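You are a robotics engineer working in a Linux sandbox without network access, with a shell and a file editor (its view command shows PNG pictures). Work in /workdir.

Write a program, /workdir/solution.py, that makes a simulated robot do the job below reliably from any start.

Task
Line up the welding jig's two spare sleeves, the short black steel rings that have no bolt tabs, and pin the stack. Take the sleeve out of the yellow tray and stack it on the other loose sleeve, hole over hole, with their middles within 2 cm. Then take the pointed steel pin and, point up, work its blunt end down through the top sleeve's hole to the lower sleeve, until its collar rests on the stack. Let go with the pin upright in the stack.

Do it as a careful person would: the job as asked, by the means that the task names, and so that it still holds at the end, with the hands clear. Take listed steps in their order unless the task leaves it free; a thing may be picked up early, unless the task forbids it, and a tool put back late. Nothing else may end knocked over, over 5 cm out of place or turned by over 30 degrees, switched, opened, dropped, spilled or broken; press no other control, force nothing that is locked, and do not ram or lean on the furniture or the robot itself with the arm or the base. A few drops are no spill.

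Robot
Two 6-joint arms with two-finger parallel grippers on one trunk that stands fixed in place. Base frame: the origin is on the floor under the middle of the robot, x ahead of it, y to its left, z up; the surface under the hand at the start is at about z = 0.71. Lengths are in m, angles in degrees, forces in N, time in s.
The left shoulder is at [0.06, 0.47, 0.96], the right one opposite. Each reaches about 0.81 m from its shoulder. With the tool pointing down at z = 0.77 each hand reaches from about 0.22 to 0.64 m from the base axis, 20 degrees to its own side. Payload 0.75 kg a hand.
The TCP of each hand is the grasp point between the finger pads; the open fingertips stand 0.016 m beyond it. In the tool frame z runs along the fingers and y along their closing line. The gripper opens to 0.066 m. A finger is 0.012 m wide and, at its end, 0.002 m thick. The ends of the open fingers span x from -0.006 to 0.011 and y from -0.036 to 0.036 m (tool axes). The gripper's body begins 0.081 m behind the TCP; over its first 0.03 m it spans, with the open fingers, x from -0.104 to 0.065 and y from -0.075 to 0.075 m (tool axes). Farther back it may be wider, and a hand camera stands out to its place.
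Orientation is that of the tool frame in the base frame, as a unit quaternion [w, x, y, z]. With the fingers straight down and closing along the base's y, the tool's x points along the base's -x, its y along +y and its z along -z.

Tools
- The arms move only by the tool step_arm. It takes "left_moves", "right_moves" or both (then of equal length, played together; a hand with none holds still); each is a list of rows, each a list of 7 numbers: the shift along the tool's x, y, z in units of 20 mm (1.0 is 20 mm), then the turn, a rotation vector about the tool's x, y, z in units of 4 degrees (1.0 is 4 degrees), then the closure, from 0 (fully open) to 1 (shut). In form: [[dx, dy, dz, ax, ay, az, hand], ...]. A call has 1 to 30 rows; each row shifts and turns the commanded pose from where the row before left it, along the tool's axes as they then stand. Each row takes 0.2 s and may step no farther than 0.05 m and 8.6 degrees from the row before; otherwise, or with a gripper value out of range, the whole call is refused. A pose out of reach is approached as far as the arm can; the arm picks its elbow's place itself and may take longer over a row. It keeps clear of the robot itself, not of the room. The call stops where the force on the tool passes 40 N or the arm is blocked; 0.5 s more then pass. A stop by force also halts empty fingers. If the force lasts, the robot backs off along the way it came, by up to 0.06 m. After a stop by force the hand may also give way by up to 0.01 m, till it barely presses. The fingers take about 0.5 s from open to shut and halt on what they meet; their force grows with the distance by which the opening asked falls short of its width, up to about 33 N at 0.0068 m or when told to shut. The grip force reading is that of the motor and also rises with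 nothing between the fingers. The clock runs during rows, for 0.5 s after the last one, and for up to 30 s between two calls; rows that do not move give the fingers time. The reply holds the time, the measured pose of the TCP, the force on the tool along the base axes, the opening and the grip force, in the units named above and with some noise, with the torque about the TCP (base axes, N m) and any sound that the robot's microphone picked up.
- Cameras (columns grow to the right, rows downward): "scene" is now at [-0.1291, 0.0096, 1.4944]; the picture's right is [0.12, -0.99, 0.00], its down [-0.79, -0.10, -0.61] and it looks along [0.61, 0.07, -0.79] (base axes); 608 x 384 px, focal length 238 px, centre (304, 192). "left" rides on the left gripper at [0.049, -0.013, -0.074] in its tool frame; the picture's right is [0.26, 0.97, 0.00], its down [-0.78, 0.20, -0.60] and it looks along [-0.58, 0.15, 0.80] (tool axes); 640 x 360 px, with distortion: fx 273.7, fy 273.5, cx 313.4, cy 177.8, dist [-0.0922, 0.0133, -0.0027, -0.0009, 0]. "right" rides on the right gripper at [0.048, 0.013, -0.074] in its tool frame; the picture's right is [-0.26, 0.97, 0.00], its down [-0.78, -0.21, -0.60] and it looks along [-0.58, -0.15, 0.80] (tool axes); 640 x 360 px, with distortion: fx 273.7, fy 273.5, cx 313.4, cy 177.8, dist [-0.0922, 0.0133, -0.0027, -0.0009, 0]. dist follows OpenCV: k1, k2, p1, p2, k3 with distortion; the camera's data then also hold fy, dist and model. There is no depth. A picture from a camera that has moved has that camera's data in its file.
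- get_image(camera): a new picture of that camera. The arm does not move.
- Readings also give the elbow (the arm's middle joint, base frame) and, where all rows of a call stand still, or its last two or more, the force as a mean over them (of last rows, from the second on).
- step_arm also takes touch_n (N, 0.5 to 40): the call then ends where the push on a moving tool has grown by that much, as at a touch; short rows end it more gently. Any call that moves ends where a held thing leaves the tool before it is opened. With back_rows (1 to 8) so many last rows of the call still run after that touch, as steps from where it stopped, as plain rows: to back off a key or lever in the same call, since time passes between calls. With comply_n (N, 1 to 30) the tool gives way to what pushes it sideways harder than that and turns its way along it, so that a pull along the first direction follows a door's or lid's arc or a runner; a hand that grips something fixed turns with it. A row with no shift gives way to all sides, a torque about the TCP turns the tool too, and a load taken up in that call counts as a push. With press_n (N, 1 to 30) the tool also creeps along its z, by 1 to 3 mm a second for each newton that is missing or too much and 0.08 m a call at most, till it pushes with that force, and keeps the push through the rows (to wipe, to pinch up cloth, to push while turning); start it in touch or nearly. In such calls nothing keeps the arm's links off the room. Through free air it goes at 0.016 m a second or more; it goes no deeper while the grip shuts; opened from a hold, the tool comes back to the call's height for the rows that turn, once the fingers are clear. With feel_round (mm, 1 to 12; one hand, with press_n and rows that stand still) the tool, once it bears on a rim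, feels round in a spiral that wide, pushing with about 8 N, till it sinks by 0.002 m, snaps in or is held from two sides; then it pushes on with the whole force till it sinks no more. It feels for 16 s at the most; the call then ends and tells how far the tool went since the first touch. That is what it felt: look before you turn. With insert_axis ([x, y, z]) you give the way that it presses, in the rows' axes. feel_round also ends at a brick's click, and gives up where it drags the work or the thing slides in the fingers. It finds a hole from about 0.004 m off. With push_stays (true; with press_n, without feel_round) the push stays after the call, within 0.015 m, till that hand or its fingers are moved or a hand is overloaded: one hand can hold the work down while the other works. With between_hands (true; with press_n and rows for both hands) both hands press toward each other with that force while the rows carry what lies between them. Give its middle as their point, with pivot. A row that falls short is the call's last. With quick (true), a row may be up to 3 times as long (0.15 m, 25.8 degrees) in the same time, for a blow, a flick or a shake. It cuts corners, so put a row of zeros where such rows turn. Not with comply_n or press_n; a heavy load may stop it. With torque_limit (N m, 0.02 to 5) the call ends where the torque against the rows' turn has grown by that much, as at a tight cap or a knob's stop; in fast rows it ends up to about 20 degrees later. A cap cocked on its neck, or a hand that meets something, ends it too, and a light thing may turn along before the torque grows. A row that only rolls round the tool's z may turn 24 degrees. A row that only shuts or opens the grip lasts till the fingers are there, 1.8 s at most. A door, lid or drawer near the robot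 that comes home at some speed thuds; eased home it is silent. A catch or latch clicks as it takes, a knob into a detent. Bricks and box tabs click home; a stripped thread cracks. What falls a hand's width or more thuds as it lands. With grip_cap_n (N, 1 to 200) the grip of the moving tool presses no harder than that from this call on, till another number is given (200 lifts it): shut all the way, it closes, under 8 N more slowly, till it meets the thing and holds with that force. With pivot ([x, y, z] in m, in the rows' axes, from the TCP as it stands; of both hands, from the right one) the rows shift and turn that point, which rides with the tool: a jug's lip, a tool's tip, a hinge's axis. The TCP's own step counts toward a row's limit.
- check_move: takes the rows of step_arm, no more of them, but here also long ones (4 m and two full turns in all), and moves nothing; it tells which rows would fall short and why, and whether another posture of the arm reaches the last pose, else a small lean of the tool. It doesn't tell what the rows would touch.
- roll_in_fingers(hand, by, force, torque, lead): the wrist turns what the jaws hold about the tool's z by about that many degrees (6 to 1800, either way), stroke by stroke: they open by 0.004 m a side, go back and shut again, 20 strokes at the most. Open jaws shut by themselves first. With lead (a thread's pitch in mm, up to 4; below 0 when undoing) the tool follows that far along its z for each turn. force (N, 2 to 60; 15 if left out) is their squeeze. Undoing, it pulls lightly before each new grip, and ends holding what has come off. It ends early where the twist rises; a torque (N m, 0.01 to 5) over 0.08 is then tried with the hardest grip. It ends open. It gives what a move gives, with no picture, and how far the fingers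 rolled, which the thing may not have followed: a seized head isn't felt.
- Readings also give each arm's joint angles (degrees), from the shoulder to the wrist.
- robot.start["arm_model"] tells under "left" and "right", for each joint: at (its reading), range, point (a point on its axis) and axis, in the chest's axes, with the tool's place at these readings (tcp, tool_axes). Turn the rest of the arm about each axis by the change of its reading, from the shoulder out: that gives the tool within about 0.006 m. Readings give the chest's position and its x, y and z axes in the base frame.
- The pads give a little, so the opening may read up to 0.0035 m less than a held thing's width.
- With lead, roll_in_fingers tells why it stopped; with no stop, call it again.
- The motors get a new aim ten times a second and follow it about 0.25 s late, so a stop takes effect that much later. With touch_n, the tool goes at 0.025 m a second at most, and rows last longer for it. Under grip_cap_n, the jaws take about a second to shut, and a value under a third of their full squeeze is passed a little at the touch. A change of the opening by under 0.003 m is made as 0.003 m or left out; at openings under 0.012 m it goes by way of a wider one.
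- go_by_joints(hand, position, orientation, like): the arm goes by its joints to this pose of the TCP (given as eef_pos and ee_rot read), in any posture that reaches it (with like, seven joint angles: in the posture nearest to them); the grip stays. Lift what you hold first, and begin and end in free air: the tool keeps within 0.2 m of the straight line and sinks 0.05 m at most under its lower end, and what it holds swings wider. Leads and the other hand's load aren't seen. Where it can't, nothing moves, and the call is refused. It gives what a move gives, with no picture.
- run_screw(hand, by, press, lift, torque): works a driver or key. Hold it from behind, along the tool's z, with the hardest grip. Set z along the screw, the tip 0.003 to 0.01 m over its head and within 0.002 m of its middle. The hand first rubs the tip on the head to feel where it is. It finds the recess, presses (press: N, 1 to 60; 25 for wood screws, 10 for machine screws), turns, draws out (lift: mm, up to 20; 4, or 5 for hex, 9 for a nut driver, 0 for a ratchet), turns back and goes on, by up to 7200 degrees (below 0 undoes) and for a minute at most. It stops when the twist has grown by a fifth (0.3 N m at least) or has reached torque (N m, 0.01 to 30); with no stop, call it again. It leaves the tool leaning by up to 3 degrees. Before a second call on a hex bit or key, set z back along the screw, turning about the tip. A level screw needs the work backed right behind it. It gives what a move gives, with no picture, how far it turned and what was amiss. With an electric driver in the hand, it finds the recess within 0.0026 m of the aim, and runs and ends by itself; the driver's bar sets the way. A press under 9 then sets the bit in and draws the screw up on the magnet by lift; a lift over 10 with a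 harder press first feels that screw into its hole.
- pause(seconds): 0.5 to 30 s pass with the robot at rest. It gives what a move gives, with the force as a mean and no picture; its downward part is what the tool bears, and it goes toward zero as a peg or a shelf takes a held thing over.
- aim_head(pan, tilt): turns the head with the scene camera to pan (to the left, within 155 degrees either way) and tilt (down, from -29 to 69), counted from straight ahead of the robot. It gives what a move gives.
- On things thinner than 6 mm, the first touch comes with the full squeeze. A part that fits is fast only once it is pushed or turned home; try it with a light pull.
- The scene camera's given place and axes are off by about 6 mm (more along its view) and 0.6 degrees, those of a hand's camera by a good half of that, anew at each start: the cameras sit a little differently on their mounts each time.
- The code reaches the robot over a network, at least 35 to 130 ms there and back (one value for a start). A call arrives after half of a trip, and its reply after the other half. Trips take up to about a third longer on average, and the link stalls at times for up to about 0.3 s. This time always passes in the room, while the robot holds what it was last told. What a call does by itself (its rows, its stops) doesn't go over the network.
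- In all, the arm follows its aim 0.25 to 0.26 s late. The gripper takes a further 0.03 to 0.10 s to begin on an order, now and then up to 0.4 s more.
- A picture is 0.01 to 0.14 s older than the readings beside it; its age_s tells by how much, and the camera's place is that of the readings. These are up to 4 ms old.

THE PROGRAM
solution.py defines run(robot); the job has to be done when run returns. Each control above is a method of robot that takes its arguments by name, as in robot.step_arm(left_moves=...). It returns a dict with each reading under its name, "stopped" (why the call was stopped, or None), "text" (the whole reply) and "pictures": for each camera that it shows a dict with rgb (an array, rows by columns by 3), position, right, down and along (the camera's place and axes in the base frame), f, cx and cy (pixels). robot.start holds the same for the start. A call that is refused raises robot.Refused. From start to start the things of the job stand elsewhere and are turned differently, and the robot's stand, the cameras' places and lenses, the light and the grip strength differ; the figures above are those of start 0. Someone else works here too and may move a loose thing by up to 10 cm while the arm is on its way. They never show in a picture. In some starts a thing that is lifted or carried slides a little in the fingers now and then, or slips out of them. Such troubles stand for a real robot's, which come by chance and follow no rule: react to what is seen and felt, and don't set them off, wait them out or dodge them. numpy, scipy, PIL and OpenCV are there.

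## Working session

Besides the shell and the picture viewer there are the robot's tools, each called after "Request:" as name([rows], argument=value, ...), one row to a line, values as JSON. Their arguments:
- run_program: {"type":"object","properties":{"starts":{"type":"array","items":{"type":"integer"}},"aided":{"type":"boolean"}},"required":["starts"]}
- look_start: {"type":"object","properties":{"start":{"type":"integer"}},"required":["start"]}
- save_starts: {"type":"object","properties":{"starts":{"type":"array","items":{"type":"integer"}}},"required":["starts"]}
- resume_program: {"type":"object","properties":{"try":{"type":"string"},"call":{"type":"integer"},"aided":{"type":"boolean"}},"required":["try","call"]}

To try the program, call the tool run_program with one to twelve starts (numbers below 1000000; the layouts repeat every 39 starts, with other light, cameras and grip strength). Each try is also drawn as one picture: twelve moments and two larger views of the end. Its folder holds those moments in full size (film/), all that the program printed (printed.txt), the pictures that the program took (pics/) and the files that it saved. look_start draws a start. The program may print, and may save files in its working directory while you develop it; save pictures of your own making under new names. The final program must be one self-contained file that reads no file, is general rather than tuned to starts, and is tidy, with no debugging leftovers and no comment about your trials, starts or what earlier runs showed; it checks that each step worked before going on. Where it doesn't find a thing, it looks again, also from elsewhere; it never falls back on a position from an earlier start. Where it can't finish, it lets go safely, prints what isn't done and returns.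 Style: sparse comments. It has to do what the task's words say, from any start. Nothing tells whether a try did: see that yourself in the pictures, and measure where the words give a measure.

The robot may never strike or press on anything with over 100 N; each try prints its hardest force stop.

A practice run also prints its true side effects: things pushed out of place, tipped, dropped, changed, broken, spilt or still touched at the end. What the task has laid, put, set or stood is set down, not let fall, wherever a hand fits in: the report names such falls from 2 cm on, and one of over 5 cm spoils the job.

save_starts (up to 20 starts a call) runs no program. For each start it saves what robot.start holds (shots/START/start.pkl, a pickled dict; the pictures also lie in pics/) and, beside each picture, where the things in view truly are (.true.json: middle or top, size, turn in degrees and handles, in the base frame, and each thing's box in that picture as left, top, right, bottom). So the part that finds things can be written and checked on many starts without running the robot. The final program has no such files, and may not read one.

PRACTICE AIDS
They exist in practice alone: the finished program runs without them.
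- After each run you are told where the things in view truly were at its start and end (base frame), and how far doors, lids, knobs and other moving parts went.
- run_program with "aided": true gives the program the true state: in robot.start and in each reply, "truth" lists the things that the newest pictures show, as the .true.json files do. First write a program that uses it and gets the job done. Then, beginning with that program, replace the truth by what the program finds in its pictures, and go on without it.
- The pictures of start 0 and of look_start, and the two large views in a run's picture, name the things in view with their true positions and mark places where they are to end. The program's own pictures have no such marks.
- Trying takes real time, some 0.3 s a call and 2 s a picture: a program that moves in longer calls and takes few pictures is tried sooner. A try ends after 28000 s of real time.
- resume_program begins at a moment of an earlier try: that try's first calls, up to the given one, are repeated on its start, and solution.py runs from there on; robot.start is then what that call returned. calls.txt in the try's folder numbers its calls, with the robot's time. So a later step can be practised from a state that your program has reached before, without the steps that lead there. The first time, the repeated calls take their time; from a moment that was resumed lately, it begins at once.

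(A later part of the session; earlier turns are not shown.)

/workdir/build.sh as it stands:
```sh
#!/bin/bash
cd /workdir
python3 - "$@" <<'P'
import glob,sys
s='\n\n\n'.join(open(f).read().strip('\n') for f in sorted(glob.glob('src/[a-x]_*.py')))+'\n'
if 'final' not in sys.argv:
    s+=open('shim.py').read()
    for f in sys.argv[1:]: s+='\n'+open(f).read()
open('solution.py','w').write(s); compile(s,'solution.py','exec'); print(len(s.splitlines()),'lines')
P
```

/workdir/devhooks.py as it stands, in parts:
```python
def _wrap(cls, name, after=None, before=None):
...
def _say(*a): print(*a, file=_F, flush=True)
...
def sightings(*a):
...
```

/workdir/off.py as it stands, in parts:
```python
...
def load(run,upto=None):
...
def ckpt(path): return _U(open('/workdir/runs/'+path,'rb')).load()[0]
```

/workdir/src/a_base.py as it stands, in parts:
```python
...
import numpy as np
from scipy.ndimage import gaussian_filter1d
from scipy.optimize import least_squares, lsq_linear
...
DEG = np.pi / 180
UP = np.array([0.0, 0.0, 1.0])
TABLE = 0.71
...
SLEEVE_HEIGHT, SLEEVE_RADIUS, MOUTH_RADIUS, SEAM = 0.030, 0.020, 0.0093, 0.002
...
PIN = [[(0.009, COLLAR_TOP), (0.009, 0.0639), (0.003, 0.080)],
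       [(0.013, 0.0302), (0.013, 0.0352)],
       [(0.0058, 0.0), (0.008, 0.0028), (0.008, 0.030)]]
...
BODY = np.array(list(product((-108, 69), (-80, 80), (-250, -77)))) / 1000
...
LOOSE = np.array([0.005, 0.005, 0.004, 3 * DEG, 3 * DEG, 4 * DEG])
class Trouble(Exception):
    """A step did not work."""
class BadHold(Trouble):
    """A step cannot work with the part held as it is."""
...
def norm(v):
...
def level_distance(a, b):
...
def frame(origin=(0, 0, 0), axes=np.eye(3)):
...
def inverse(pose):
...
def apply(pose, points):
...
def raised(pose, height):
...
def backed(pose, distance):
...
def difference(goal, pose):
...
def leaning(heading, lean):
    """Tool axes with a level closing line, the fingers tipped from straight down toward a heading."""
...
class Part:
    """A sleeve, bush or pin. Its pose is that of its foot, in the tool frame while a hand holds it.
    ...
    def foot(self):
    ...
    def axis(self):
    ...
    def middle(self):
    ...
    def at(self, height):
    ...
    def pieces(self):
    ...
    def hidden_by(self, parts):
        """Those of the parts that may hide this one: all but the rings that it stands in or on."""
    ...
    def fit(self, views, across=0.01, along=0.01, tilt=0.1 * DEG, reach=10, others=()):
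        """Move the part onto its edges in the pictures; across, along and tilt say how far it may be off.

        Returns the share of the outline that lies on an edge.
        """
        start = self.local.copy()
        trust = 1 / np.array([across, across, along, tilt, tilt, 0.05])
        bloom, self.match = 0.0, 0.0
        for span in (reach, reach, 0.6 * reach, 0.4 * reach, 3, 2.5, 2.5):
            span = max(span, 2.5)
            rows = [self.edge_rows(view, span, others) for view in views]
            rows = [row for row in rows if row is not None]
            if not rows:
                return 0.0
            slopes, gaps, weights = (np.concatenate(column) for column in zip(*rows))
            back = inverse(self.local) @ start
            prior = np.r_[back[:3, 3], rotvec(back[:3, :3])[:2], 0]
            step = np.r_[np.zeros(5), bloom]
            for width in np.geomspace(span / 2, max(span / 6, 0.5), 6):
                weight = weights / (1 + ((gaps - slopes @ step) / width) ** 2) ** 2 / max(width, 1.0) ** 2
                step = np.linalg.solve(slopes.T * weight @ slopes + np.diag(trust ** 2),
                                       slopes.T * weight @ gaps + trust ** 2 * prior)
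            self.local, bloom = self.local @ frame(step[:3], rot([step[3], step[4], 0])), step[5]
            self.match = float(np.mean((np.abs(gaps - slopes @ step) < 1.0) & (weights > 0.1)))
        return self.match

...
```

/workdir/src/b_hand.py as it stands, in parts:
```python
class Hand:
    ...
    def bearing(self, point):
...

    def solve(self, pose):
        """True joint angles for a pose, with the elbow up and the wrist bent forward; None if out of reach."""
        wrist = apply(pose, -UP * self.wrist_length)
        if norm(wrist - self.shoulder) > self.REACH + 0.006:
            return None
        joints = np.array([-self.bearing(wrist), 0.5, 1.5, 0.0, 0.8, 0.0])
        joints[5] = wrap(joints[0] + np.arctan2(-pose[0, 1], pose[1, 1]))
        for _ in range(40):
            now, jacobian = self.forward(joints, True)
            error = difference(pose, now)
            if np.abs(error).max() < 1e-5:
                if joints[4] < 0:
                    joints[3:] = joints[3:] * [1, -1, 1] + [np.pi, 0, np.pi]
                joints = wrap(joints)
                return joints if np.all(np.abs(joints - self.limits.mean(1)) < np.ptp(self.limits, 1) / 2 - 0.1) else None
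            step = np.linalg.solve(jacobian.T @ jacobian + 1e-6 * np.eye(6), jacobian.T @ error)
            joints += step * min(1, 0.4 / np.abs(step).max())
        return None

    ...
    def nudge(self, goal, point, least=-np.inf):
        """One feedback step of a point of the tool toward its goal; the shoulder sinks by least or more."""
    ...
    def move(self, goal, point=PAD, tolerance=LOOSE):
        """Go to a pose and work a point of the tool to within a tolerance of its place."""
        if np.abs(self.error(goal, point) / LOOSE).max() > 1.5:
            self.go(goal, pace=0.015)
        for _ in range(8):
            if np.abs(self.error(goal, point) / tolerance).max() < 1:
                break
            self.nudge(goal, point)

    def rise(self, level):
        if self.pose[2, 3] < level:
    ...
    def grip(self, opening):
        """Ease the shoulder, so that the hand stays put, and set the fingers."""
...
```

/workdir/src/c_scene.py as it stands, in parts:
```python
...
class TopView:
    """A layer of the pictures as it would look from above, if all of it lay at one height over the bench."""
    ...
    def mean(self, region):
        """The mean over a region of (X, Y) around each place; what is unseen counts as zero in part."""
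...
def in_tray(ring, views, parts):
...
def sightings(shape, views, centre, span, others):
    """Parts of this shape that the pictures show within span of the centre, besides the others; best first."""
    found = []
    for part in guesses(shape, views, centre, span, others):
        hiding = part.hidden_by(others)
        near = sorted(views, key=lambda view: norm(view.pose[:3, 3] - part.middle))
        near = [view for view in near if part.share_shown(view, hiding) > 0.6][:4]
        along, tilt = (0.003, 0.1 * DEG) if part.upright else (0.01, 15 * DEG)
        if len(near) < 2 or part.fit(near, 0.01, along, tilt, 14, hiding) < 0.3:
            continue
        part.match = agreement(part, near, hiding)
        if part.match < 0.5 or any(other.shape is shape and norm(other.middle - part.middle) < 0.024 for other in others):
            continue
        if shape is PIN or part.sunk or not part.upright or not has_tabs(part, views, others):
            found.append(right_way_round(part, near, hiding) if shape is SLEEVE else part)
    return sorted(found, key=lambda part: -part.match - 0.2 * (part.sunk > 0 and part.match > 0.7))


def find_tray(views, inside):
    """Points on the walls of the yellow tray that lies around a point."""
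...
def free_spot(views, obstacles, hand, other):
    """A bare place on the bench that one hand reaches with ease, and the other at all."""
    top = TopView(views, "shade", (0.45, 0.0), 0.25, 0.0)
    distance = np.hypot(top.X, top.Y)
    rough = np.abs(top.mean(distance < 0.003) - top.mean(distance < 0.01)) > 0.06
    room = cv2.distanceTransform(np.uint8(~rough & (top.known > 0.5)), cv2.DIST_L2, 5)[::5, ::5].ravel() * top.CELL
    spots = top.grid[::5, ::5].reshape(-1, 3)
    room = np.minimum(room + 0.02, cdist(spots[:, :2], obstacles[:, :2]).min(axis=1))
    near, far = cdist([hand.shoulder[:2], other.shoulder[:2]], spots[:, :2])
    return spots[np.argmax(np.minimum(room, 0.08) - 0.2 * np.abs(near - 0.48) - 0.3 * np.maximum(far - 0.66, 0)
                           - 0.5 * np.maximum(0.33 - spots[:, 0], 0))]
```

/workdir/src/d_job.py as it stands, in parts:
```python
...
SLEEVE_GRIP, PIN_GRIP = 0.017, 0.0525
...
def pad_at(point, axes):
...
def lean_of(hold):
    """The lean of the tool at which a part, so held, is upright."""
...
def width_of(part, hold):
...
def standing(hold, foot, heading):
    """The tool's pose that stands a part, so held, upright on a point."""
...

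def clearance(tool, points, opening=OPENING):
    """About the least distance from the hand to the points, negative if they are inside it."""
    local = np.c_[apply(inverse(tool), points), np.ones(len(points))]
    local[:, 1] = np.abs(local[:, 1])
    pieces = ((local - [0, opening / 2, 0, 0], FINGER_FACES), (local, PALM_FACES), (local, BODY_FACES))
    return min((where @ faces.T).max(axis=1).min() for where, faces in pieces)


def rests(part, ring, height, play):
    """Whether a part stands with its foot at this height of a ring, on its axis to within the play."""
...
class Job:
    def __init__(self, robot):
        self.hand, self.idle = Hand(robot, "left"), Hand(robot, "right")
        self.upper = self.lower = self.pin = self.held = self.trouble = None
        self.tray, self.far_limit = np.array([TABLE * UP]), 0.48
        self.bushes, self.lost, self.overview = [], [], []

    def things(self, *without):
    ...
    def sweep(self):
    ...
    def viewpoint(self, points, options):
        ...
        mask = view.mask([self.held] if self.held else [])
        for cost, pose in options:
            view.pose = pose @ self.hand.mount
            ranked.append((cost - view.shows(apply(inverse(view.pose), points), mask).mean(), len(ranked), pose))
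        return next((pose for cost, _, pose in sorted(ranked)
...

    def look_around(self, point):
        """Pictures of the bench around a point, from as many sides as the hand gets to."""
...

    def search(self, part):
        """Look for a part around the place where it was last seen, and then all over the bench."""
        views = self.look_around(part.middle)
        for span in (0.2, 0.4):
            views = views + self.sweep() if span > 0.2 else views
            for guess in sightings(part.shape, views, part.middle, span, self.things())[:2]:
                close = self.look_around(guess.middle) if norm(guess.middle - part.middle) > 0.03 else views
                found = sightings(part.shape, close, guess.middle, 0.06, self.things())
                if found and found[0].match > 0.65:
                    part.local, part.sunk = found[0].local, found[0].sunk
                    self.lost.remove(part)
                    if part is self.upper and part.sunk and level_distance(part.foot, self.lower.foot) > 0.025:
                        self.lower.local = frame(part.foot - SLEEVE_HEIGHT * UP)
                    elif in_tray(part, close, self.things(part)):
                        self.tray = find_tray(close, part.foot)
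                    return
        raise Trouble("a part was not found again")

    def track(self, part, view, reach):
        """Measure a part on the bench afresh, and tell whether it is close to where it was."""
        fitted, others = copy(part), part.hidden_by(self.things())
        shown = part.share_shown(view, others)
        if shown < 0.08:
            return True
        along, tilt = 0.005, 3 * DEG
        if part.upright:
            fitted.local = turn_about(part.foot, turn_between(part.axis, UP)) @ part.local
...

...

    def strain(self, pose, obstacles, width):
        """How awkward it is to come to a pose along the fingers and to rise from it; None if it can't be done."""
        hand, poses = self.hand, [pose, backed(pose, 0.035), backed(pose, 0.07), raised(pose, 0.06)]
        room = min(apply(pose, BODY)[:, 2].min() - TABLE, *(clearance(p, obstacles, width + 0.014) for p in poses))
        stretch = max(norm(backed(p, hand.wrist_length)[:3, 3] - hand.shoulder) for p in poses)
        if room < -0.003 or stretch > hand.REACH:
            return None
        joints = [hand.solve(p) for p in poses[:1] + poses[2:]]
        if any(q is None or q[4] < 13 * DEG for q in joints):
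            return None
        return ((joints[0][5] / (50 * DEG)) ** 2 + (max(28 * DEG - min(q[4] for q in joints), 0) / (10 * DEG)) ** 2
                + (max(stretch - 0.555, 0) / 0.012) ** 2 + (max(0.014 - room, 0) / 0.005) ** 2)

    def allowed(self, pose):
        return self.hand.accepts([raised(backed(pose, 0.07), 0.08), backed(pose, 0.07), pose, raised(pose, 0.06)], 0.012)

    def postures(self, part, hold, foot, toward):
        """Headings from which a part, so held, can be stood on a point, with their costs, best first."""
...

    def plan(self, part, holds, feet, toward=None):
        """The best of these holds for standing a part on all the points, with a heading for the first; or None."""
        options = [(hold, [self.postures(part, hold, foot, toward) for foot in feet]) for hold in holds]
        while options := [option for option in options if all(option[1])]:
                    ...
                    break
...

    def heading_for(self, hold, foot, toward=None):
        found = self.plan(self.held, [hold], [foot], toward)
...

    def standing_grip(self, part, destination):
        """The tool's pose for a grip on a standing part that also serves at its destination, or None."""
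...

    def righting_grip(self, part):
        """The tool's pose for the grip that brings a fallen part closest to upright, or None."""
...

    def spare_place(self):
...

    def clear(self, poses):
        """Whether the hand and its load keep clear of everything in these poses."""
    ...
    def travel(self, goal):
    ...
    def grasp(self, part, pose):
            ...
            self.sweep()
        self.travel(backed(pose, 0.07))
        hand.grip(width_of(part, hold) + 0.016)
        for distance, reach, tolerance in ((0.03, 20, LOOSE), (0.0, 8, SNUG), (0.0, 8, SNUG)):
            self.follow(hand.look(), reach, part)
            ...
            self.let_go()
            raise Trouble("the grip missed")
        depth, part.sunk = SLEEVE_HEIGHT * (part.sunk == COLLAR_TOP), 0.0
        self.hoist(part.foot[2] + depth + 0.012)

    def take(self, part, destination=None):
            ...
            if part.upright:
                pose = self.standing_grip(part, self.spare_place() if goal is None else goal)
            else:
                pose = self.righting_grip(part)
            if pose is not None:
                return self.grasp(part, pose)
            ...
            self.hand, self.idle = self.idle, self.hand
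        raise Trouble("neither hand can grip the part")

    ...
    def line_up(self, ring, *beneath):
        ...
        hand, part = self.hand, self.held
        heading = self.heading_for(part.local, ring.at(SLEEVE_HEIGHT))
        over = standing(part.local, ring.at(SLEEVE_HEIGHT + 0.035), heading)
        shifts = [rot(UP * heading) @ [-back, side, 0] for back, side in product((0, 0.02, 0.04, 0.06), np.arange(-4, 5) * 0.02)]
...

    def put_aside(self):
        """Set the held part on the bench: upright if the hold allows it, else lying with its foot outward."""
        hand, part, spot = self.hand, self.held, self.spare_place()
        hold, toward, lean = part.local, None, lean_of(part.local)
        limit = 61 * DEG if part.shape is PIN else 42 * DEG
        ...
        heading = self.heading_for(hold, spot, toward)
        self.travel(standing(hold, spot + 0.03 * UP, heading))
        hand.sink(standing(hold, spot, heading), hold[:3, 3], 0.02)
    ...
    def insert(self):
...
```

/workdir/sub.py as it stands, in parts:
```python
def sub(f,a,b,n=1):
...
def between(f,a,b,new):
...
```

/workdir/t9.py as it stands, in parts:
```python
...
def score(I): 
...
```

```bash
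cd /workdir && sed -n 401,900p src/d_job.py; cat exp9.py; cat devhooks.py; cat shim.py; cat sub.py; cat off.py; cat res.py
```

```text
    def stacked(self):
        return self.pin and rests(self.upper, self.lower, SLEEVE_HEIGHT, 0.007 if self.pin_in_upper() else 0.004)

    def pin_in_upper(self):
        return rests(self.pin, self.upper, 0, 0.005)

    def advance(self):
        """Take the next step; True once the job is done."""
        fallen = [part for part in self.things(self.held, *self.bushes) if not part.upright]
        if self.pin is None:
            self.survey()
        elif self.lost:
            self.search(self.lost[0])
        elif self.held and (fallen or not self.stacked() and self.held is not self.upper
                            or abs(lean_of(self.held.local)) > 60 * DEG):
            self.put_aside()
        elif fallen:
            self.take(fallen[-1])
            self.put_aside()
        elif self.stacked():
            return self.pin_in_upper() or self.insert()
        elif self.pin_in_upper():
            self.take(self.pin)
        else:
            self.stack()

    def recover(self, trouble):
        """Bring the hand into the clear after a step that failed."""
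        hand, part = self.hand, self.held
        if part and hand.gap < 0.006:
            part.hand_over(None)
            self.held = None
            self.lost.append(part)
            hand.grip(OPENING)
        elif part and isinstance(trouble, BadHold):
            hand.lift(part.local[:3, 3], TABLE + 0.085 - part.foot[2])
            self.put_aside()
        elif part:
            self.hoist(TABLE + 0.075)

    def set_down_here(self):
        hand, part = self.hand, self.held
        hand.sink(raised(hand.pose, TABLE - part.points()[:, 2].min()), part.local[:3, 3], 0.02)
        self.let_go()

    def attempt(self, step, *arguments):
        """Run a step, and keep what went wrong in it as the trouble at hand."""
        self.trouble = None
        try:
            return step(*arguments)
        except (Trouble, self.hand.robot.Refused, ValueError) as trouble:
            print(f"{step.__name__}: {trouble}")
            self.trouble = trouble


def run(robot):
    job = Job(robot)
    for _ in range(ROUNDS):
        if job.trouble:
            job.attempt(job.recover, job.trouble)
        elif job.attempt(job.advance):
            print("Done: the sleeves are stacked and pinned.")
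            break
    else:
        for step in (job.put_aside, job.set_down_here):
            if job.held:
                job.attempt(step)
        print("Not done:", "the pin is not in the stack." if job.stacked() else "the sleeves are neither stacked nor pinned.")
    job.attempt(job.hand.rise, TABLE + 0.17)
KINDS = eval(open("/workdir/kinds.txt").read())
def experiment(robot):
    seed = int(abs(robot.start["left_eef_pos"][0] * 1e4) + abs(robot.start["right_eef_pos"][1] * 1e8)) + KINDS.get("seed", 0)
    rng = np.random.default_rng(seed)
    todo = {p: KINDS[p][rng.integers(len(KINDS[p]))] for p in ("upper", "pin")}
    print(todo); _say(todo)
    line_up, survey = Job.line_up, Job.survey
    def surveyed(job):
        survey(job)
        job.from_ = {"upper": job.upper.foot, "pin": job.pin.foot}
        if todo["upper"] == "relay":
            hand, low = job.hand, job.lower
            al = Job.allowed
            Job.allowed = lambda j, pose: al(j, pose) and not (j.hand is hand and level_distance(pose[:3, 3], low.foot) < 0.04)
            st = Job.strain
            Job.strain = lambda j, pose, *a: None if j.hand is hand and level_distance(pose[:3, 3], low.foot) < 0.04 else st(j, pose, *a)
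    Job.survey = surveyed
    def sabotage(job, ring, *a):
        hand, part = job.hand, job.held
        name = _nm(job, part); kind, todo[name] = todo[name], None
        if kind == "bad": raise BadHold("pretended")
        if kind in ("drop", "tilt"):
            a0 = job.from_[name]
            for _ in range(20):
                spot = a0 + (job.lower.foot - a0) * rng.uniform(0.0 if name == "upper" else 0.15, 0.8)
                f = job.plan(part, [part.local], [spot + .05 * UP])
                if f: break
            pose = standing(part.local, spot + 0.055 * UP, f[1]); job.travel(pose)
            if kind == "tilt":
                for _ in range(30):
                    p = frame(hand.pose[:3, 3], rot(UP * f[1]) @ rot([rng.uniform(-.5, .5), 0, 0]) @ leaning(0, lean_of(part.local) - rng.uniform(20, 50) * DEG))
                    if hand.solve(p) is not None and hand.accepts([p], .012): hand.go(p); break
            hand.grip(OPENING); pose = hand.pose; hand.rise(TABLE + .13); hand.grip(0)
            t = [(t["name"], t["centre"], t.get("tilt")) for t in hand.robot.get_image(camera="scene")["truth"] if t["name"] in ("spare bush", "locating pin")]
            _say("dropped", name, t)
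            raise Trouble("pretended slip")
        return line_up(job, ring, *a)
    Job.line_up = sabotage
    _run(robot)
def _wrap(cls, name, after=None, before=None):
    if not hasattr(cls, name): return
    f = getattr(cls, name)
    def g(self, *a, **k):
        if before: before(self, *a, **k)
        try: r = f(self, *a, **k)
        except Trouble as t:
            _say("  !", name, t, "view", len(_LOG) - 1, "call", _N["all"]); raise
        if after: after(self, r, *a, **k)
        return r
    g.__name__ = name
    setattr(cls, name, g)
_F = open("dev.txt", "w")
def _say(*a): print(*a, file=_F, flush=True)
def _nm(j, p): return "pin" if p is j.pin else "upper" if p is j.upper else "lower" if p is j.lower else "?"
def _send2(self, path):
    _N["calls"] += 1
    try: _send(self, path)
    finally: _MOV.append((self.side, self.command.copy(), self.joints.copy(), len(path), "", self.gap, len(_LOG)))
    if _N["last"]["stopped"] or "sound" in _N["last"]["text"] or "heard" in _N["last"]["text"]: _say("TEXT", [l for l in _N["last"]["text"].splitlines() if "ound" in l or "heard" in l])
Hand.send = _send2
def _m(view): return _LOG[view.index]["fits"][-1][3] if _LOG[view.index]["fits"] else -1
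def _mh(view): return [round(f[3], 2) for f in _LOG[view.index]["fits"] if f[2]]
def _tr(j, r, part, view, reach):
    s = ""
    if j.held: s = "rel %s" % ((j.held.foot - part.at(.03)) * 1e3)
    _say("  v%d %s %s m %.2f %s%s" % (view.index, _nm(j, part), (part.foot * 1e3).round(1), _m(view), s, "" if r else " MISS"))
_wrap(Job, "track", _tr)
def _th(j, r, view, *b):
    l = j.held.local
    _say("  v%d held %s ax %s m %s gap %.4f z %.1f" % (view.index, (l[:3, 3] * 1e3).round(1), np.degrees([np.arctan2(-l[0, 2], -l[2, 2]), l[1, 2]]).round(1), _mh(view), j.hand.gap, j.held.foot[2] * 1e3))
_wrap(Job, "track_held", _th)
_wrap(Job, "plan", lambda j, r, *a: _say("plan", j.hand.side, r and (np.degrees(lean_of(r[0])).round(1).item(), np.degrees(r[1]).round(1).item())))
def _sb(h, *a): _N["c0"] = _N["calls"]
def _er(h, goal, point): return h.error(goal, point) * np.repeat([1e3, 57.3], 3)
_wrap(Hand, "move", lambda h, r, goal, point=PAD, tol=LOOSE: _say("    move", _N["calls"] - _N["c0"], _er(h, goal, point)) if tol is SNUG or _N["calls"] - _N["c0"] > 4 else None, _sb)
_wrap(Hand, "sink", lambda h, r, goal, point, d: _say("    sink", _N["calls"] - _N["c0"], _er(h, goal, point), "lag %.2f %.2f" % (np.degrees(h.lag), np.degrees(h.free_lag))), _sb)
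_wrap(Hand, "lift", lambda h, r, *a: _say("    lift", _N["calls"] - _N["c0"]), _sb)
_wrap(Hand, "grip", lambda h, r, o: _say("    grip", o, h.gap))
_wrap(Hand, "calibrate", lambda h, r, v: _say("cal", r, np.degrees(h.bias)))
_wrap(Job, "survey", lambda j, r: _say("survey", [(_nm(j, p), (p.foot * 1e3).round().tolist()) for p in j.things()]))
_wrap(Job, "search", lambda j, r, p: _say("search", _nm(j, p), (p.middle * 1e3).round(), p.axis, p.sunk, "view", len(_LOG) - 1))
_wrap(Job, "righting_grip", lambda j, r, p: _say("righting none") if r is None else _say("righting", _nm(j, p), "z", r[:3, 2], "x", r[:3, 0], "hold lean %.0f" % np.degrees(lean_of(inverse(r) @ p.pose))))
_wrap(Job, "put_aside", None, lambda j, *a: _say("put_aside", _nm(j, j.held)))
_sg = sightings
def sightings(*a):
    r = _sg(*a); _say("  sightings", len(a[1]), [(round(p.match, 2), (p.middle * 1e3).round().tolist(), p.axis.round(1).tolist()) for p in r[:3]]); return r
_fs = free_spot
def free_spot(*a):
    r = _fs(*a); _say("  spot", r); return r
def _adv(j):
    _N["adv"] = _N.get("adv", 0) + 1
    _mod(); _P(open("ck_%d.pkl" % _N["all"], "wb")).dump((j, _N["all"], _N["start"])); _say("== advance, call", _N["all"])
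_wrap(Job, "advance", None, _adv)
_wrap(Job, "recover", None, lambda j, t: _say("== recover, call", _N["all"])); _wrap(Job, "travel"); _wrap(Job, "let_go", None, lambda j: _say("    let go at", j.held.foot * 1e3, j.held.axis))


# ---- dev shim ----
import pickle as _pk, time as _time, traceback as _tb, sys as _sys, types as _types, os as _os
np.set_printoptions(suppress=True, linewidth=220, precision=2)
_LOG, _MOV = [], []
_look, _run, _send = Hand.look, run, Hand.send
_N = {"calls": 0, "all": 0}
class _Proxy:
    def __init__(self, robot): self._r, self.start, self.Refused = robot, robot.start, robot.Refused
    def __getattr__(self, name):
        f = getattr(self._r, name)
        def g(*a, **k):
            _N["all"] += 1
            _N["last"] = f(*a, **k)
            return _N["last"]
        return g
def _mod():
    m = _types.ModuleType("solmod"); _sys.modules["solmod"] = m
    for k, v in list(globals().items()):
        if isinstance(v, type) and k in ("Hand", "Job", "Part", "View"): v.__module__ = "solmod"; setattr(m, k, v)
class _P(_pk.Pickler):
    def persistent_id(self, o): return "PIN" if o is PIN else "SLEEVE" if o is SLEEVE else "robot" if isinstance(o, _Proxy) else None
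class _U(_pk.Unpickler):
    def persistent_load(self, k): return {"PIN": PIN, "SLEEVE": SLEEVE, "robot": _N["robot"]}[k]
def checkpoint(job, name):
    _mod(); _P(open(f"ck_{name}.pkl", "wb")).dump((job, _N["all"], _N["start"])); print("checkpoint", name, "call", _N["all"])
def restore(path):
    _mod(); job, _N["all"], _N["start"] = _U(open("/workdir/runs/" + path, "rb")).load(); return job
def _dev_look(self):
    d = self.robot.get_image(camera=self.side)
    v = View(d["pictures"][self.side], self)
    v.index = len(_LOG); self.view = v
    _LOG.append(dict(side=self.side, pic=d["pictures"][self.side], joints=self.joints.copy(), gap=self.gap, truth=d.get("truth"),
                     bias=self.bias.copy(), mount=self.mount.copy(), where=_sys._getframe(1).f_code.co_name, fits=[]))
    return v
Hand.look = _dev_look
_fit = Part.fit
def _dev_fit(self, views, *a, **k):
    m = _fit(self, views, *a, **k)
    if len(views) <= 3:
        for v in views:
            if hasattr(v, "index") and v.index < len(_LOG):
                _LOG[v.index]["fits"].append(("pin" if self.shape is PIN else "sleeve", self.local.copy(), self.holder is not None, m, id(self)))
    return m
Part.fit = _dev_fit
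exec(open("/workdir/devhooks.py").read())
def run(robot):
    _N["robot"], _N["start"] = _Proxy(robot), robot.start
    try:
        globals().get("experiment", _run)(_N["robot"])
    except Exception:
        print(_tb.format_exc())
    finally:
        _pk.dump((_N["start"], _LOG), open("log.pkl", "wb")); _pk.dump(_MOV, open("mov.pkl", "wb"))
def sub(f,a,b,n=1):
    f={'a':'src/a_base.py','b':'src/b_hand.py','c':'src/c_scene.py','d':'src/d_job.py'}.get(f,f)
    s=open(f).read(); assert s.count(a)>=1,(f,a); open(f,'w').write(s.replace(a,b) if n==0 else s.replace(a,b,n))
def between(f,a,b,new):
    f={'a':'src/a_base.py','b':'src/b_hand.py','c':'src/c_scene.py','d':'src/d_job.py'}.get(f,f)
    s=open(f).read(); i=s.index(a); j=s.index(b,i); open(f,'w').write(s[:i]+new+s[j:])
import pickle,types,sys,glob,time
exec(''.join(open(f).read() for f in sorted(glob.glob('/workdir/src/[a-x]_*.py'))))
from mont import mont
np.set_printoptions(suppress=True,linewidth=220,precision=2)
def replay(run,side='left',idx=1):
    data=pickle.load(open(run+'/log.pkl','rb')); start,L=data[0],data[idx]
    h=Hand(types.SimpleNamespace(start=start),side); V=[]
    for t,r,d in L: h.note(r); V.append(View(d['pictures'][side],h))
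    return start,h,V
def overlay(view,parts,box=None,s=3,gamma=.6,others=None):
    im=view.rgb[:,:,::-1].copy(); im=(255*(im/255.)**gamma).astype(np.uint8)
    c,_=cv2.findContours(view.fingers,cv2.RETR_LIST,cv2.CHAIN_APPROX_NONE)
    im=cv2.resize(im,None,fx=s,fy=s,interpolation=cv2.INTER_CUBIC)
    cv2.drawContours(im,[k*s+s//2 for k in c],-1,(255,128,0),1)
    for k,p in enumerate(parts):
        o=p.outline(view,parts[:k] if others is None else others)
        if o is None: continue
        g,w=find_edges(view.grey,o[1],o[2],o[3],2.5)
        for uv,gg,ww in zip(o[1],g,w): cv2.circle(im,tuple(np.round(((uv+.5)*s-.5)*8).astype(int)),8,(0,255,0) if abs(gg)<1 and ww>.1 else (0,0,255),-1,cv2.LINE_AA,3)
    if box: im=im[box[1]*s:box[3]*s,box[0]*s:box[2]*s]
    return im
def load(run,upto=None):
    start,L=pickle.load(open(run+'/log.pkl','rb')); H={s:Hand(types.SimpleNamespace(start=start),s) for s in('left','right')}; V=[]
    for e in L:
        h=H[e['side']]; h.joints,h.gap,h.bias,h.mount=e['joints'],e['gap'],e['bias'],e['mount']
        v=View(e['pic'],h); v.e=e; V.append(v)
    return start,H,V
def truth(st,name): return [np.array(t['centre']) for t in st['truth'] if t['name']==name]
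def surveyed(run):
    import os
    st,H,V=load(run); h=H['left']; f=run+'/cal.pkl'; V=V[:12]
    if os.path.exists(f): h.bias,h.mount=pickle.load(open(f,'rb'))
    else:
        h.bias,h.mount=V[0].e['bias'],V[0].e['mount']; h.calibrate(V); pickle.dump((h.bias,h.mount),open(f,'wb'))
    for v in V: v.refresh()
    return st,h,V
import types as _t
_m=_t.ModuleType('solmod'); sys.modules['solmod']=_m
for _k in ('Hand','Job','Part','View'): setattr(_m,_k,globals()[_k])
class _U(pickle.Unpickler):
    def persistent_load(self,k): return {'PIN':PIN,'SLEEVE':SLEEVE,'robot':types.SimpleNamespace(check_move=lambda **k:{'text':'every row is in reach'})}[k]
def ckpt(path): return _U(open('/workdir/runs/'+path,'rb')).load()[0]
import sys,glob,re
# condensed log
for d in sorted(glob.glob(f'/workdir/runs/{sys.argv[1]}')):
    L=open(d+'/dev.txt').read().splitlines()
    if len(sys.argv)>2: L=L[int(sys.argv[2]):int(sys.argv[3])]
    print('#####',d.split('/')[-1]); last=[]
    for l in L:
        if re.match(r'\s+(lift|move) |  ! (advance|recover|search|travel) |== recover|    grip 0\.0',l) and not (l.startswith('  ! advance') and not last[-1].startswith('  !')): continue
        l=re.sub(r'the left arm did not get there: |; the commanded pose is now the measured one|\(the readings are from after the stop\)','',l)
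        l=re.sub(r'm \[([^\]]*)\]',lambda m:'m %.2f'%max(map(float,m.group(1).split(','))) if m.group(1) else '',l); l=re.sub(r'\s+',' ',l).replace('.0,',',').replace('.0]',']')
        k=re.sub(r'(call|view) \d+','',l)
        if last[-6:].count(k)<1: print(l[:200])
        last.append(k)
```

```bash
cd /workdir && cp -r src src_bak3 && cat > e1.py <<'E'
from sub import *
# fit prior in terms of the vertical
sub('a','from scipy.ndimage import gaussian_filter1d','from scipy.linalg import block_diag\nfrom scipy.ndimage import gaussian_filter1d')
sub('a','''        """Move the part onto its edges in the pictures; across, along and tilt say how far it may be off.

        Returns the share of the outline that lies on an edge.
        """
        start = self.local.copy()
        trust = 1 / np.array([across, across, along, tilt, tilt, 0.05])
''','''        """Move the part onto its edges in the pictures; across, along and tilt say how far it may be off.

        These count from the vertical, or from a held part's axis. Returns the share of the outline that lies on an edge.
        """
        start = self.local.copy()
        up = UP if self.holder else start[2, :3]
        vertical, level = np.outer(up, up), np.eye(3) - np.outer(up, up)
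        trust = block_diag(level / across ** 2 + vertical / along ** 2,
                           (level / tilt ** 2 + vertical / (15 * DEG) ** 2)[:2, :2], 400.0)
''')
sub('a','''                step = np.linalg.solve(slopes.T * weight @ slopes + np.diag(trust ** 2),
                                       slopes.T * weight @ gaps + trust ** 2 * prior)''','''                step = np.linalg.solve(slopes.T * weight @ slopes + trust, slopes.T * weight @ gaps + trust @ prior)''')
# blocked moves
sub('b','''                break
            self.nudge(goal, point)
''','''                break
            if self.lag > 2.7 * DEG:
                raise Trouble("something is in the hand's way")
            self.nudge(goal, point)
''')
# sightings
sub('c','''        hiding = part.hidden_by(others)
        near = sorted(''','''        hiding, level = part.hidden_by(others), part.middle[2]
        near = sorted(''')
sub('c','''part.fit(near, 0.01, along, tilt, 14, hiding) < 0.3:
''','''part.fit(near, 0.01, along, tilt, 14, hiding) < 0.3:
            continue
        if abs(part.middle[2] - level) > (0.009 if part.sunk else 0.02):
''')
between('c','def free_spot(','    top = TopView(views, "shade", (0.45','''def free_spots(views, obstacles, hand, other):
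    """Bare places on the bench that one hand reaches with ease, and the other at all; best first."""
''')
s=open('src/c_scene.py').read(); i=s.index('    return spots[np.argmax(np.minimum(room')
open('src/c_scene.py','w').write(s[:i]+'''    score = np.minimum(room, 0.08) - 0.2 * np.abs(near - 0.48) - 0.3 * np.maximum(far - 0.66, 0) - 0.5 * np.maximum(0.33 - spots[:, 0], 0)
    found = [spots[score.argmax()]]
    for index in np.argsort(-score):
        if room[index] > 0.05 and len(found) < 4 and cdist([spots[index]], found).min() > 0.05:
            found.append(spots[index])
    return found
''')
E
python3 e1.py; cat t32.py; ls runs/027_start3 runs/027_start13 runs/027_start20 | head -120 | tr '\n' ' '; python3 - <<'E'
import pickle,numpy as np,glob
# distribution of lag in normal runs, to check the blocked threshold
L=[]
for d in sorted(glob.glob('/workdir/runs/025_start*')):
    try: M=pickle.load(open(d+'/mov.pkl','rb'))
    except Exception as e: continue
    lag=np.degrees([m[1][1]-m[2][1] for m in M]); print(d[-8:],len(lag),np.percentile(lag,[50,90,99,100]).round(2))
E
```

```text
from off import *
for p in ('027_start3/ck_538.pkl','027_start13/ck_292.pkl','027_start20/ck_125.pkl'):
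    import os
    if not os.path.exists('runs/'+p):
        c=sorted(int(f.split('_')[-1][:-4]) for f in glob.glob('runs/'+p.split('/')[0]+'/ck*')); p=p.split('/')[0]+'/ck_%d.pkl'%c[3]
    j=ckpt(p); part=[q for q in (j.pin,j.upper) if not q.upright][0]; h=j.hand
    print(p,h.side,part.middle,part.axis,'tray',(j.tray[:4]*1e3).round()[:,:2].tolist())
    ob=j.obstacles(part); point = part.at(PIN_GRIP) if part.shape is PIN else part.middle
    point[2] = max(point[2], part.points()[:, 2].min() + 0.015)
    for turn,lean in product(range(0,360,180 if part.shape is PIN else 90),(-30,-15,0,15,30)):
        pose=pad_at(point, leaning(np.arctan2(part.axis[1], part.axis[0]) + turn * DEG, lean * DEG)); w=width_of(part,inverse(pose)@part.pose)
        poses=[pose, backed(pose, 0.035), backed(pose, 0.07), raised(pose, 0.06)]
        q=h.solve(pose)
        print(turn,lean,[round(1e3*clearance(p,ob,w+.014)) for p in poses],round(max(norm(backed(p,h.wrist_length)[:3,3]-h.shoulder) for p in poses),3),None if q is None else np.degrees(q).round())
runs/027_start13: calls.txt ck_0.pkl ck_222.pkl ck_25.pkl ck_287.pkl ck_292.pkl ck_296.pkl ck_300.pkl ck_304.pkl ck_308.pkl ck_312.pkl ck_316.pkl ck_320.pkl ck_324.pkl ck_328.pkl ck_332.pkl ck_336.pkl ck_340.pkl ck_344.pkl ck_348.pkl dev.txt film film.png log.pkl mov.pkl pics printed.txt solution.py  runs/027_start20: calls.txt ck_0.pkl ck_124.pkl ck_135.pkl ck_147.pkl ck_159.pkl ck_170.pkl ck_181.pkl ck_193.pkl ck_203.pkl ck_25.pkl ck_256.pkl ck_288.pkl ck_347.pkl ck_379.pkl ck_422.pkl ck_514.pkl ck_60.pkl ck_606.pkl ck_670.pkl ck_741.pkl dev.txt film film.png log.pkl mov.pkl pics printed.txt solution.py  runs/027_start3: calls.txt ck_0.pkl ck_126.pkl ck_179.pkl ck_211.pkl ck_25.pkl ck_264.pkl ck_296.pkl ck_350.pkl ck_383.pkl ck_434.pkl ck_474.pkl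 ck_533.pkl ck_538.pkl ck_542.pkl ck_546.pkl ck_550.pkl ck_554.pkl ck_558.pkl ck_562.pkl ck_566.pkl ck_570.pkl ck_574.pkl ck_62.pkl dev.txt film film.png log.pkl mov.pkl pics printed.txt solution.py 5_start0 128 [0.21 0.62 1.02 1.11]
_start11 149 [-0.13  0.62  0.84  0.96]
_start13 227 [-1.08  0.13  0.92  1.02]
_start17 113 [0.06 0.42 0.7  0.77]
_start19 135 [0.02 0.44 0.94 1.15]
5_start2 129 [0.   0.46 1.   1.04]
_start23 129 [-0.02  0.57  0.82  0.9 ]
_start28 126 [-0.17  0.55  0.92  0.96]
_start30 128 [0.05 0.59 0.95 1.06]
_start36 114 [-0.14  0.57  0.83  1.19]
5_start5 114 [0.09 0.46 0.76 0.78]
5_start6 117 [0.25 0.64 0.84 1.13]
```

```bash
cd /workdir && cat > e2.py <<'E'
from sub import *
sub('b','self.lag > 2.7 * DEG','self.lag > 2.3 * DEG')
sub('d','''def clearance(tool, points''','''def ways_down(part):
    """Holds by which to set a held part on the bench, those that leave it closest to upright first."""
    hold = part.local
    if abs(hold[1, 2]) < 0.4 and abs(lean_of(hold)) < (62 if part.shape is PIN else 42) * DEG:
        yield hold
    corners = apply(hold, np.vstack(part.pieces()))
    for tilt, play in ((98, 15),) if part.shape is PIN else ((0, 26), (90, 20), (180, 20)):
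        leans = {lean: abs(np.arccos(leaning(0, lean * DEG)[2] @ hold[:3, 2]) / DEG - tilt) for lean in range(-44, 45, 8)}
        for lean in sorted(leans, key=lambda lean: leans[lean] + 0.2 * abs(lean - 10))[:3]:
            if leans[lean] < play:
                axes = leaning(0, lean * DEG)
                points = corners @ axes.T
                yield frame(np.r_[points[:, :2].mean(axis=0), points[:, 2].min()] @ axes, axes.T)


def clearance(tool, points''')
sub('d','''        self.bushes, self.lost, self.overview = [], [], []''','''        self.bushes, self.lost, self.overview, self.failed_grips = [], [], [], []''')
# viewpoints short of full stretch
sub('d','''        for cost, pose in options:
            view.pose = pose @ self.hand.mount
''','''        for cost, pose in options:
            view.pose, cost = pose @ self.hand.mount, cost + 20 * max(self.hand.stretch(pose) - 0.575, 0)
''')
sub('b','''    def solve(self, pose):
        """True joint angles for a pose, with the elbow up and the wrist bent forward; None if out of reach."""
        wrist = apply(pose, -UP * self.wrist_length)
        if norm(wrist - self.shoulder) > self.REACH + 0.006:
            return None
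        joints = np.array([-self.bearing(wrist), 0.5, 1.5, 0.0, 0.8, 0.0])
''','''    def wrist(self, pose):
        return apply(pose, -UP * self.wrist_length)

    def stretch(self, pose):
        return norm(self.wrist(pose) - self.shoulder)

    def solve(self, pose):
        """True joint angles for a pose, with the elbow up and the wrist bent forward; None if out of reach."""
        if self.stretch(pose) > self.REACH + 0.006:
            return None
        joints = np.array([-self.bearing(self.wrist(pose)), 0.5, 1.5, 0.0, 0.8, 0.0])
''')
between('d','    def search(self, part):','    def track(self','''    def search(self, part):
        """Look for a part around the place where it was last seen, and then all over the bench."""
        views = self.look_around(part.middle)
        for span in (0.2, 0.4):
            views = views + self.sweep() if span > 0.2 else views
            for found in sightings(part.shape, views, part.middle, span, self.things())[:2]:
                close = views
                if norm(found.middle - part.middle) > (0.1 if found.match > 0.8 else 0.03):
                    close = self.look_around(found.middle)
                    found = next(iter(sightings(part.shape, close, found.middle, 0.06, self.things())), None)
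                if found and found.match > 0.65:
                    part.local, part.sunk = found.local, found.sunk
                    self.lost.remove(part)
                    if part is self.upper and part.sunk and all(level_distance(part.foot, ring.foot) > 0.025
                                                                for ring in (self.lower, *self.bushes)):
                        self.lower.local = frame(part.foot - SLEEVE_HEIGHT * UP)  # the stack was moved as a whole
                    elif in_tray(part, close, self.things(part)):
                        self.tray = find_tray(close, part.foot)
                    return
        raise Trouble("a part was not found again")

''')
sub('d','''        along, tilt = 0.005, 3 * DEG
        if part.upright:''','''        along, tilt = 0.001, 1 * DEG
        if part.upright:''')
between('d','    def strain(self','    def allowed','''    def strain(self, pose, obstacles, width):
        """How awkward it is to come to a pose along the fingers and to rise from it; None if it can't be done."""
        hand, poses = self.hand, [pose, backed(pose, 0.035), backed(pose, 0.07), raised(pose, 0.06)]
        stretch, headroom = max(map(hand.stretch, poses)), apply(pose, BODY)[:, 2].min() - TABLE
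        if stretch > hand.REACH or headroom < -0.003:
            return None
        room = min(headroom, *(clearance(p, obstacles, width + 0.014) for p in poses))
        joints = [hand.solve(p) for p in poses[:1] + poses[2:]] if room > -0.009 else [None]
        if any(q is None or q[4] < 13 * DEG for q in joints):
            return None
        excess = [abs(joints[0][5]) / (50 * DEG), (28 * DEG - min(q[4] for q in joints)) / (10 * DEG),
                  (stretch - 0.555) / 0.012, (0.014 - room) / 0.005, (0.003 - room) / 0.001]
        repeats = sum(norm(difference(pose, failed) / LOOSE) < 6 for failed in self.failed_grips)
        return np.sum(np.maximum(excess, 0) ** 2) + 40 * repeats

''')
between('d','    def postures(self','    def plan(','''    def postures(self, part, hold, foot):
        """Headings from which a part, so held, can be stood on a point, with their costs, best first."""
        obstacles = self.obstacles(part)
        obstacles = obstacles[np.linalg.norm((obstacles - foot)[:, :2], axis=1) > 0.024]
        headings = self.hand.bearing(foot) + np.arange(-180, 180, 10) * DEG
        costs = [self.strain(standing(hold, foot, heading), obstacles, width_of(part, hold)) for heading in headings]
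        return sorted((cost, heading) for cost, heading in zip(costs, headings) if cost is not None)

''')
sub('d','def plan(self, part, holds, feet, toward=None):','def plan(self, part, holds, feet):')
sub('d','self.postures(part, hold, foot, toward) for foot in feet','self.postures(part, hold, foot) for foot in feet')
between('d','    def heading_for(','    def standing_grip','')
sub('d','''        heading = self.heading_for(part.local, ring.at(SLEEVE_HEIGHT))
''','''        _, heading = self.plan(part, [part.local], [ring.at(SLEEVE_HEIGHT)]) or (None, None)
        if heading is None:
            raise BadHold("no posture of the arm reaches the ring")
''')
between('d','    def righting_grip(self','    def clear(self','''    def righting_grip(self, part, obstacles, carry=True):
        """The tool's pose for a grip that brings a fallen part upright, or else one to carry it by; or None."""
        on_head, options = part.axis[2] < -0.9, []
        turns = range(0, 360, 15 if on_head else 180 if part.shape is PIN else 90)
        heights = (PIN_GRIP, 0.02) if part.shape is PIN else (SLEEVE_HEIGHT / 2,)
        for height, turn, lean in product(heights, turns, (-42, -36, -30, -15, 0, 15, 30, 36, 42, 48)):
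            point = part.at(height)
            point[2] = max(point[2], part.points()[:, 2].min() + 0.015)
            pose = pad_at(point, leaning(np.arctan2(part.axis[1], part.axis[0]) + turn * DEG, lean * DEG))
            hold = inverse(pose) @ part.pose
            angle = np.arccos(-hold[2, 2]) / DEG - 90 * on_head
            rights = angle < 61 and height == heights[0]
            cost = self.strain(pose, obstacles, width_of(part, hold)) if rights or carry else None
            if cost is not None:
                options.append((cost + (((angle - 44) / 6) ** 2 if rights else 25 + (lean / 15) ** 2), len(options), pose))
        return next((pose for cost, _, pose in sorted(options) if (carry or cost < 20) and self.allowed(pose)), None)

    def spare_places(self):
        return free_spots(self.overview, self.obstacles(), self.hand, self.idle)

    def way_down(self):
        """A hold, place and heading for setting the held part on the bench, so that it stands or can be stood up."""
        part, fallback = self.held, None
        for hold, spot in product(ways_down(part), self.spare_places()):
            for cost, heading in self.postures(part, hold, spot):
                pose = standing(hold, spot, heading)
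                if cost < 25 and self.allowed(pose):
                    laid, fallback = Part(part.shape, pose @ part.local), fallback or (hold, spot, heading)
                    if laid.axis[2] > 0.8 or self.righting_grip(laid, self.obstacles(), False) is not None:
                        return hold, spot, heading
        if fallback is None:
            raise Trouble("there is no place to set the part down")
        return fallback

''')
sub('d','''        self.travel(backed(pose, 0.07))
        hand.grip(width_of(part, hold) + 0.016)
''','''        self.failed_grips.append(pose)
        self.travel(backed(pose, 0.07))
        tight = clearance(pose, self.obstacles(part), width_of(part, hold) + 0.016) < 0.002
        hand.grip(width_of(part, hold) + (0.009 if tight else 0.016))
''')
sub('d','''            raise Trouble("the grip missed")
''','''            raise Trouble("the grip missed")
        self.failed_grips.pop()
''')
sub('d','''                pose = self.standing_grip(part, self.spare_place() if goal is None else goal)
            else:
                pose = self.righting_grip(part)
''','''                pose = self.standing_grip(part, self.spare_places()[0] if goal is None else goal)
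            else:
                pose = self.righting_grip(part, self.obstacles(part))
''')
sub('d','''        raise Trouble("neither hand can grip the part")''','''        self.lost.append(part)
        raise Trouble("neither hand can grip the part")''')
between('d','    def put_aside(self','        self.travel(standing(hold, spot + 0.03','''    def put_aside(self):
        hand, part = self.hand, self.held
        hold, spot, heading = self.way_down()
''')
sub('d','''        return self.pin and rests(self.upper, self.lower, SLEEVE_HEIGHT, 0.007 if self.pin_in_upper() else 0.004)

    def pin_in_upper(self):
        return rests(self.pin, self.upper, 0, 0.005)
''','''        return (self.pin and self.lower.upright and abs(self.lower.foot[2] - TABLE) < 0.012
                and rests(self.upper, self.lower, SLEEVE_HEIGHT, 0.007 if self.pin_in(self.upper) else 0.004))

    def pin_in(self, sleeve):
        return rests(self.pin, sleeve, 0, 0.005)
''')
sub('d','''            return self.pin_in_upper() or self.insert()
        elif self.pin_in_upper():''','''            return self.pin_in(self.upper) or self.insert()
        elif not self.held and (self.pin_in(self.upper) or self.pin_in(self.lower)):''')
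sub('devhooks.py','lambda j, r, p: _say("righting none") if r is None else _say("righting"','lambda j, r, p, ob, carry=True: None if not carry else _say("righting none") if r is None else _say("righting"')
between('devhooks.py','_fs = free_spot','def _adv','''_wrap(Job, "way_down", lambda j, r: _say("  way down lean %.0f" % np.degrees(lean_of(r[0])), r[1], "heading %.0f" % np.degrees(r[2]), "axis", (standing(*r) @ j.held.local)[:3, 2]))
''')
E
python3 e2.py && ./build.sh && cat > t33.py <<'E'
from off import *
for p in sys.argv[1:]:
    j=ckpt(p); j.failed_grips=[]; part=[q for q in (j.pin,j.upper) if not q.upright][0]
    for k in range(2):
        h=j.hand; t=time.time(); pose=j.righting_grip(part,j.obstacles(part))
        print(p,h.side,part.middle,part.axis,'t %.1f'%(time.time()-t))
        if pose is not None:
            hold=inverse(pose)@part.pose; w=width_of(part,hold)
            print('  z',pose[:3,2],'x',pose[:3,0],'hold lean %.0f'%np.degrees(lean_of(hold)),'y',hold[1,2].round(2),'cost',j.strain(pose,j.obstacles(part),w),'room',clearance(pose,j.obstacles(part),w+.014), hold[:3,3]*1e3)
            q=copy(part); old=part.local; part.local=hold; part.holder=h; j.held=part; t=time.time()
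            hd,spot,heading=j.way_down(); print('  down lean %.0f'%np.degrees(lean_of(hd)),spot,np.degrees(heading),(standing(hd,spot,heading)@hold)[:3,2],'t %.1f'%(time.time()-t))
            part.local=old; part.holder=None; j.held=None
        j.hand,j.idle=j.idle,j.hand
E
python3 t33.py 027_start3/ck_538.pkl 027_start13/ck_292.pkl 027_start20/ck_124.pkl; cat t29.py; python3 t29.py 025 2>&1 | tail -14
```

```text
1366 lines
027_start3/ck_538.pkl left [0.51 0.08 0.72] [ 0.95 -0.28 -0.12] t 0.1
  z [ 0.25 -0.07 -0.97] x [ 0.93 -0.27  0.26] hold lean -112 y -0.0 cost 57.00632690469386 room -0.0030147174299301914 [-46.84   0.    -9.45]
  down lean -12 [0.28 0.02 0.71] -3.9517583958599025 [-0.98  0.07 -0.17] t 0.7
027_start3/ck_538.pkl right [0.51 0.08 0.72] [ 0.95 -0.28 -0.12] t 0.0
027_start13/ck_292.pkl left [0.31 0.19 0.73] [-0.35  0.94 -0.01] t 0.2
  z [-0.09  0.24 -0.97] x [-0.34  0.9   0.26] hold lean -105 y 0.0 cost 61.93877327218273 room -0.003993092904682877 [-11.46   0.     2.02]
  down lean -12 [ 0.32 -0.02  0.71] -142.0490309721098 [ 0.79  0.61 -0.06] t 0.4
027_start13/ck_292.pkl right [0.31 0.19 0.73] [-0.35  0.94 -0.01] t 0.0
027_start20/ck_124.pkl left [0.31 0.23 0.73] [ 1.   -0.1  -0.01] t 0.3
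  z [ 0.02  0.26 -0.97] x [0.09 0.96 0.26] hold lean 165 y 1.0 cost 1.7319639512364726 room 0.008338372661282557 [  3.06 -15.     5.79]
  down lean 12 [0.32 0.02 0.71] -59.996692602421156 [ 0.87  0.49 -0.01] t 0.5
027_start20/ck_124.pkl right [0.31 0.23 0.73] [ 1.   -0.1  -0.01] t 0.0
# offline regression of survey + plans
from off import *
import multiprocessing as mp
def one(d):
    st,H,V=load(d); h=H['left']; e=V[-1].e
    if len(V)<13: return d
    h.bias,h.mount=e['bias'],e['mount']; V=V[:12]
    for v in V: v.refresh()
    r=types.SimpleNamespace(start=st,check_move=lambda **k:{'text':'every row is in reach'})
    j=Job(r); j.hand=h; h.robot=r; j.sweep=lambda:list(V); j.look_around=lambda p:[]
    t=time.time()
    try: j.survey()
    except Trouble as x: return d+' '+str(x)
    s='%s %.1fs '%(d[5:],time.time()-t)+str([(p.foot*1e3).round()[:2].astype(int).tolist() for p in j.things()]); t=time.time()
    for part,dest in ((j.upper,j.lower.at(.03)),(j.pin,j.lower.at(.06))):
        try:
            hd,hg=j.plan(part,[hold_for(part,a*DEG) for a in range(14,55,4)],[part.foot,dest]); s+=' %.2f'%j.pin.match*(part is j.upper)
            s+=' | %.0f %.0f room %.0f'%(np.degrees(lean_of(hd)),np.degrees(hg),1e3*clearance(standing(hd,part.foot,hg),j.obstacles(part),.054 if part is j.upper else .032))
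        except TypeError: s+=' | none'
    return s+' %.1fs spot %s'%(time.time()-t,j.spare_place()[:2])
with mp.Pool(2) as P:
    for s in P.imap(one,sorted(sum((glob.glob('runs/%s*'%a) for a in sys.argv[1:]),[]))): print(s)
    return s+' %.1fs spot %s'%(time.time()-t,j.spare_place()[:2])
                                             ^^^^^^^^^^^^^
AttributeError: 'Job' object has no attribute 'spare_place'. Did you mean: 'spare_places'?
"""

The above exception was the direct cause of the following exception:

Traceback (most recent call last):
  File "/workdir/t29.py", line 22, in <module>
    for s in P.imap(one,sorted(sum((glob.glob('runs/%s*'%a) for a in sys.argv[1:]),[]))): print(s)
             ~~~~~~^^^^^^^^^^^^^^^^^^^^^^^^^^^^^^^^^^^^^^^^^^^^^^^^^^^^^^^^^^^^^^^^^^^^^
AttributeError: 'Job' object has no attribute 'spare_place'
```

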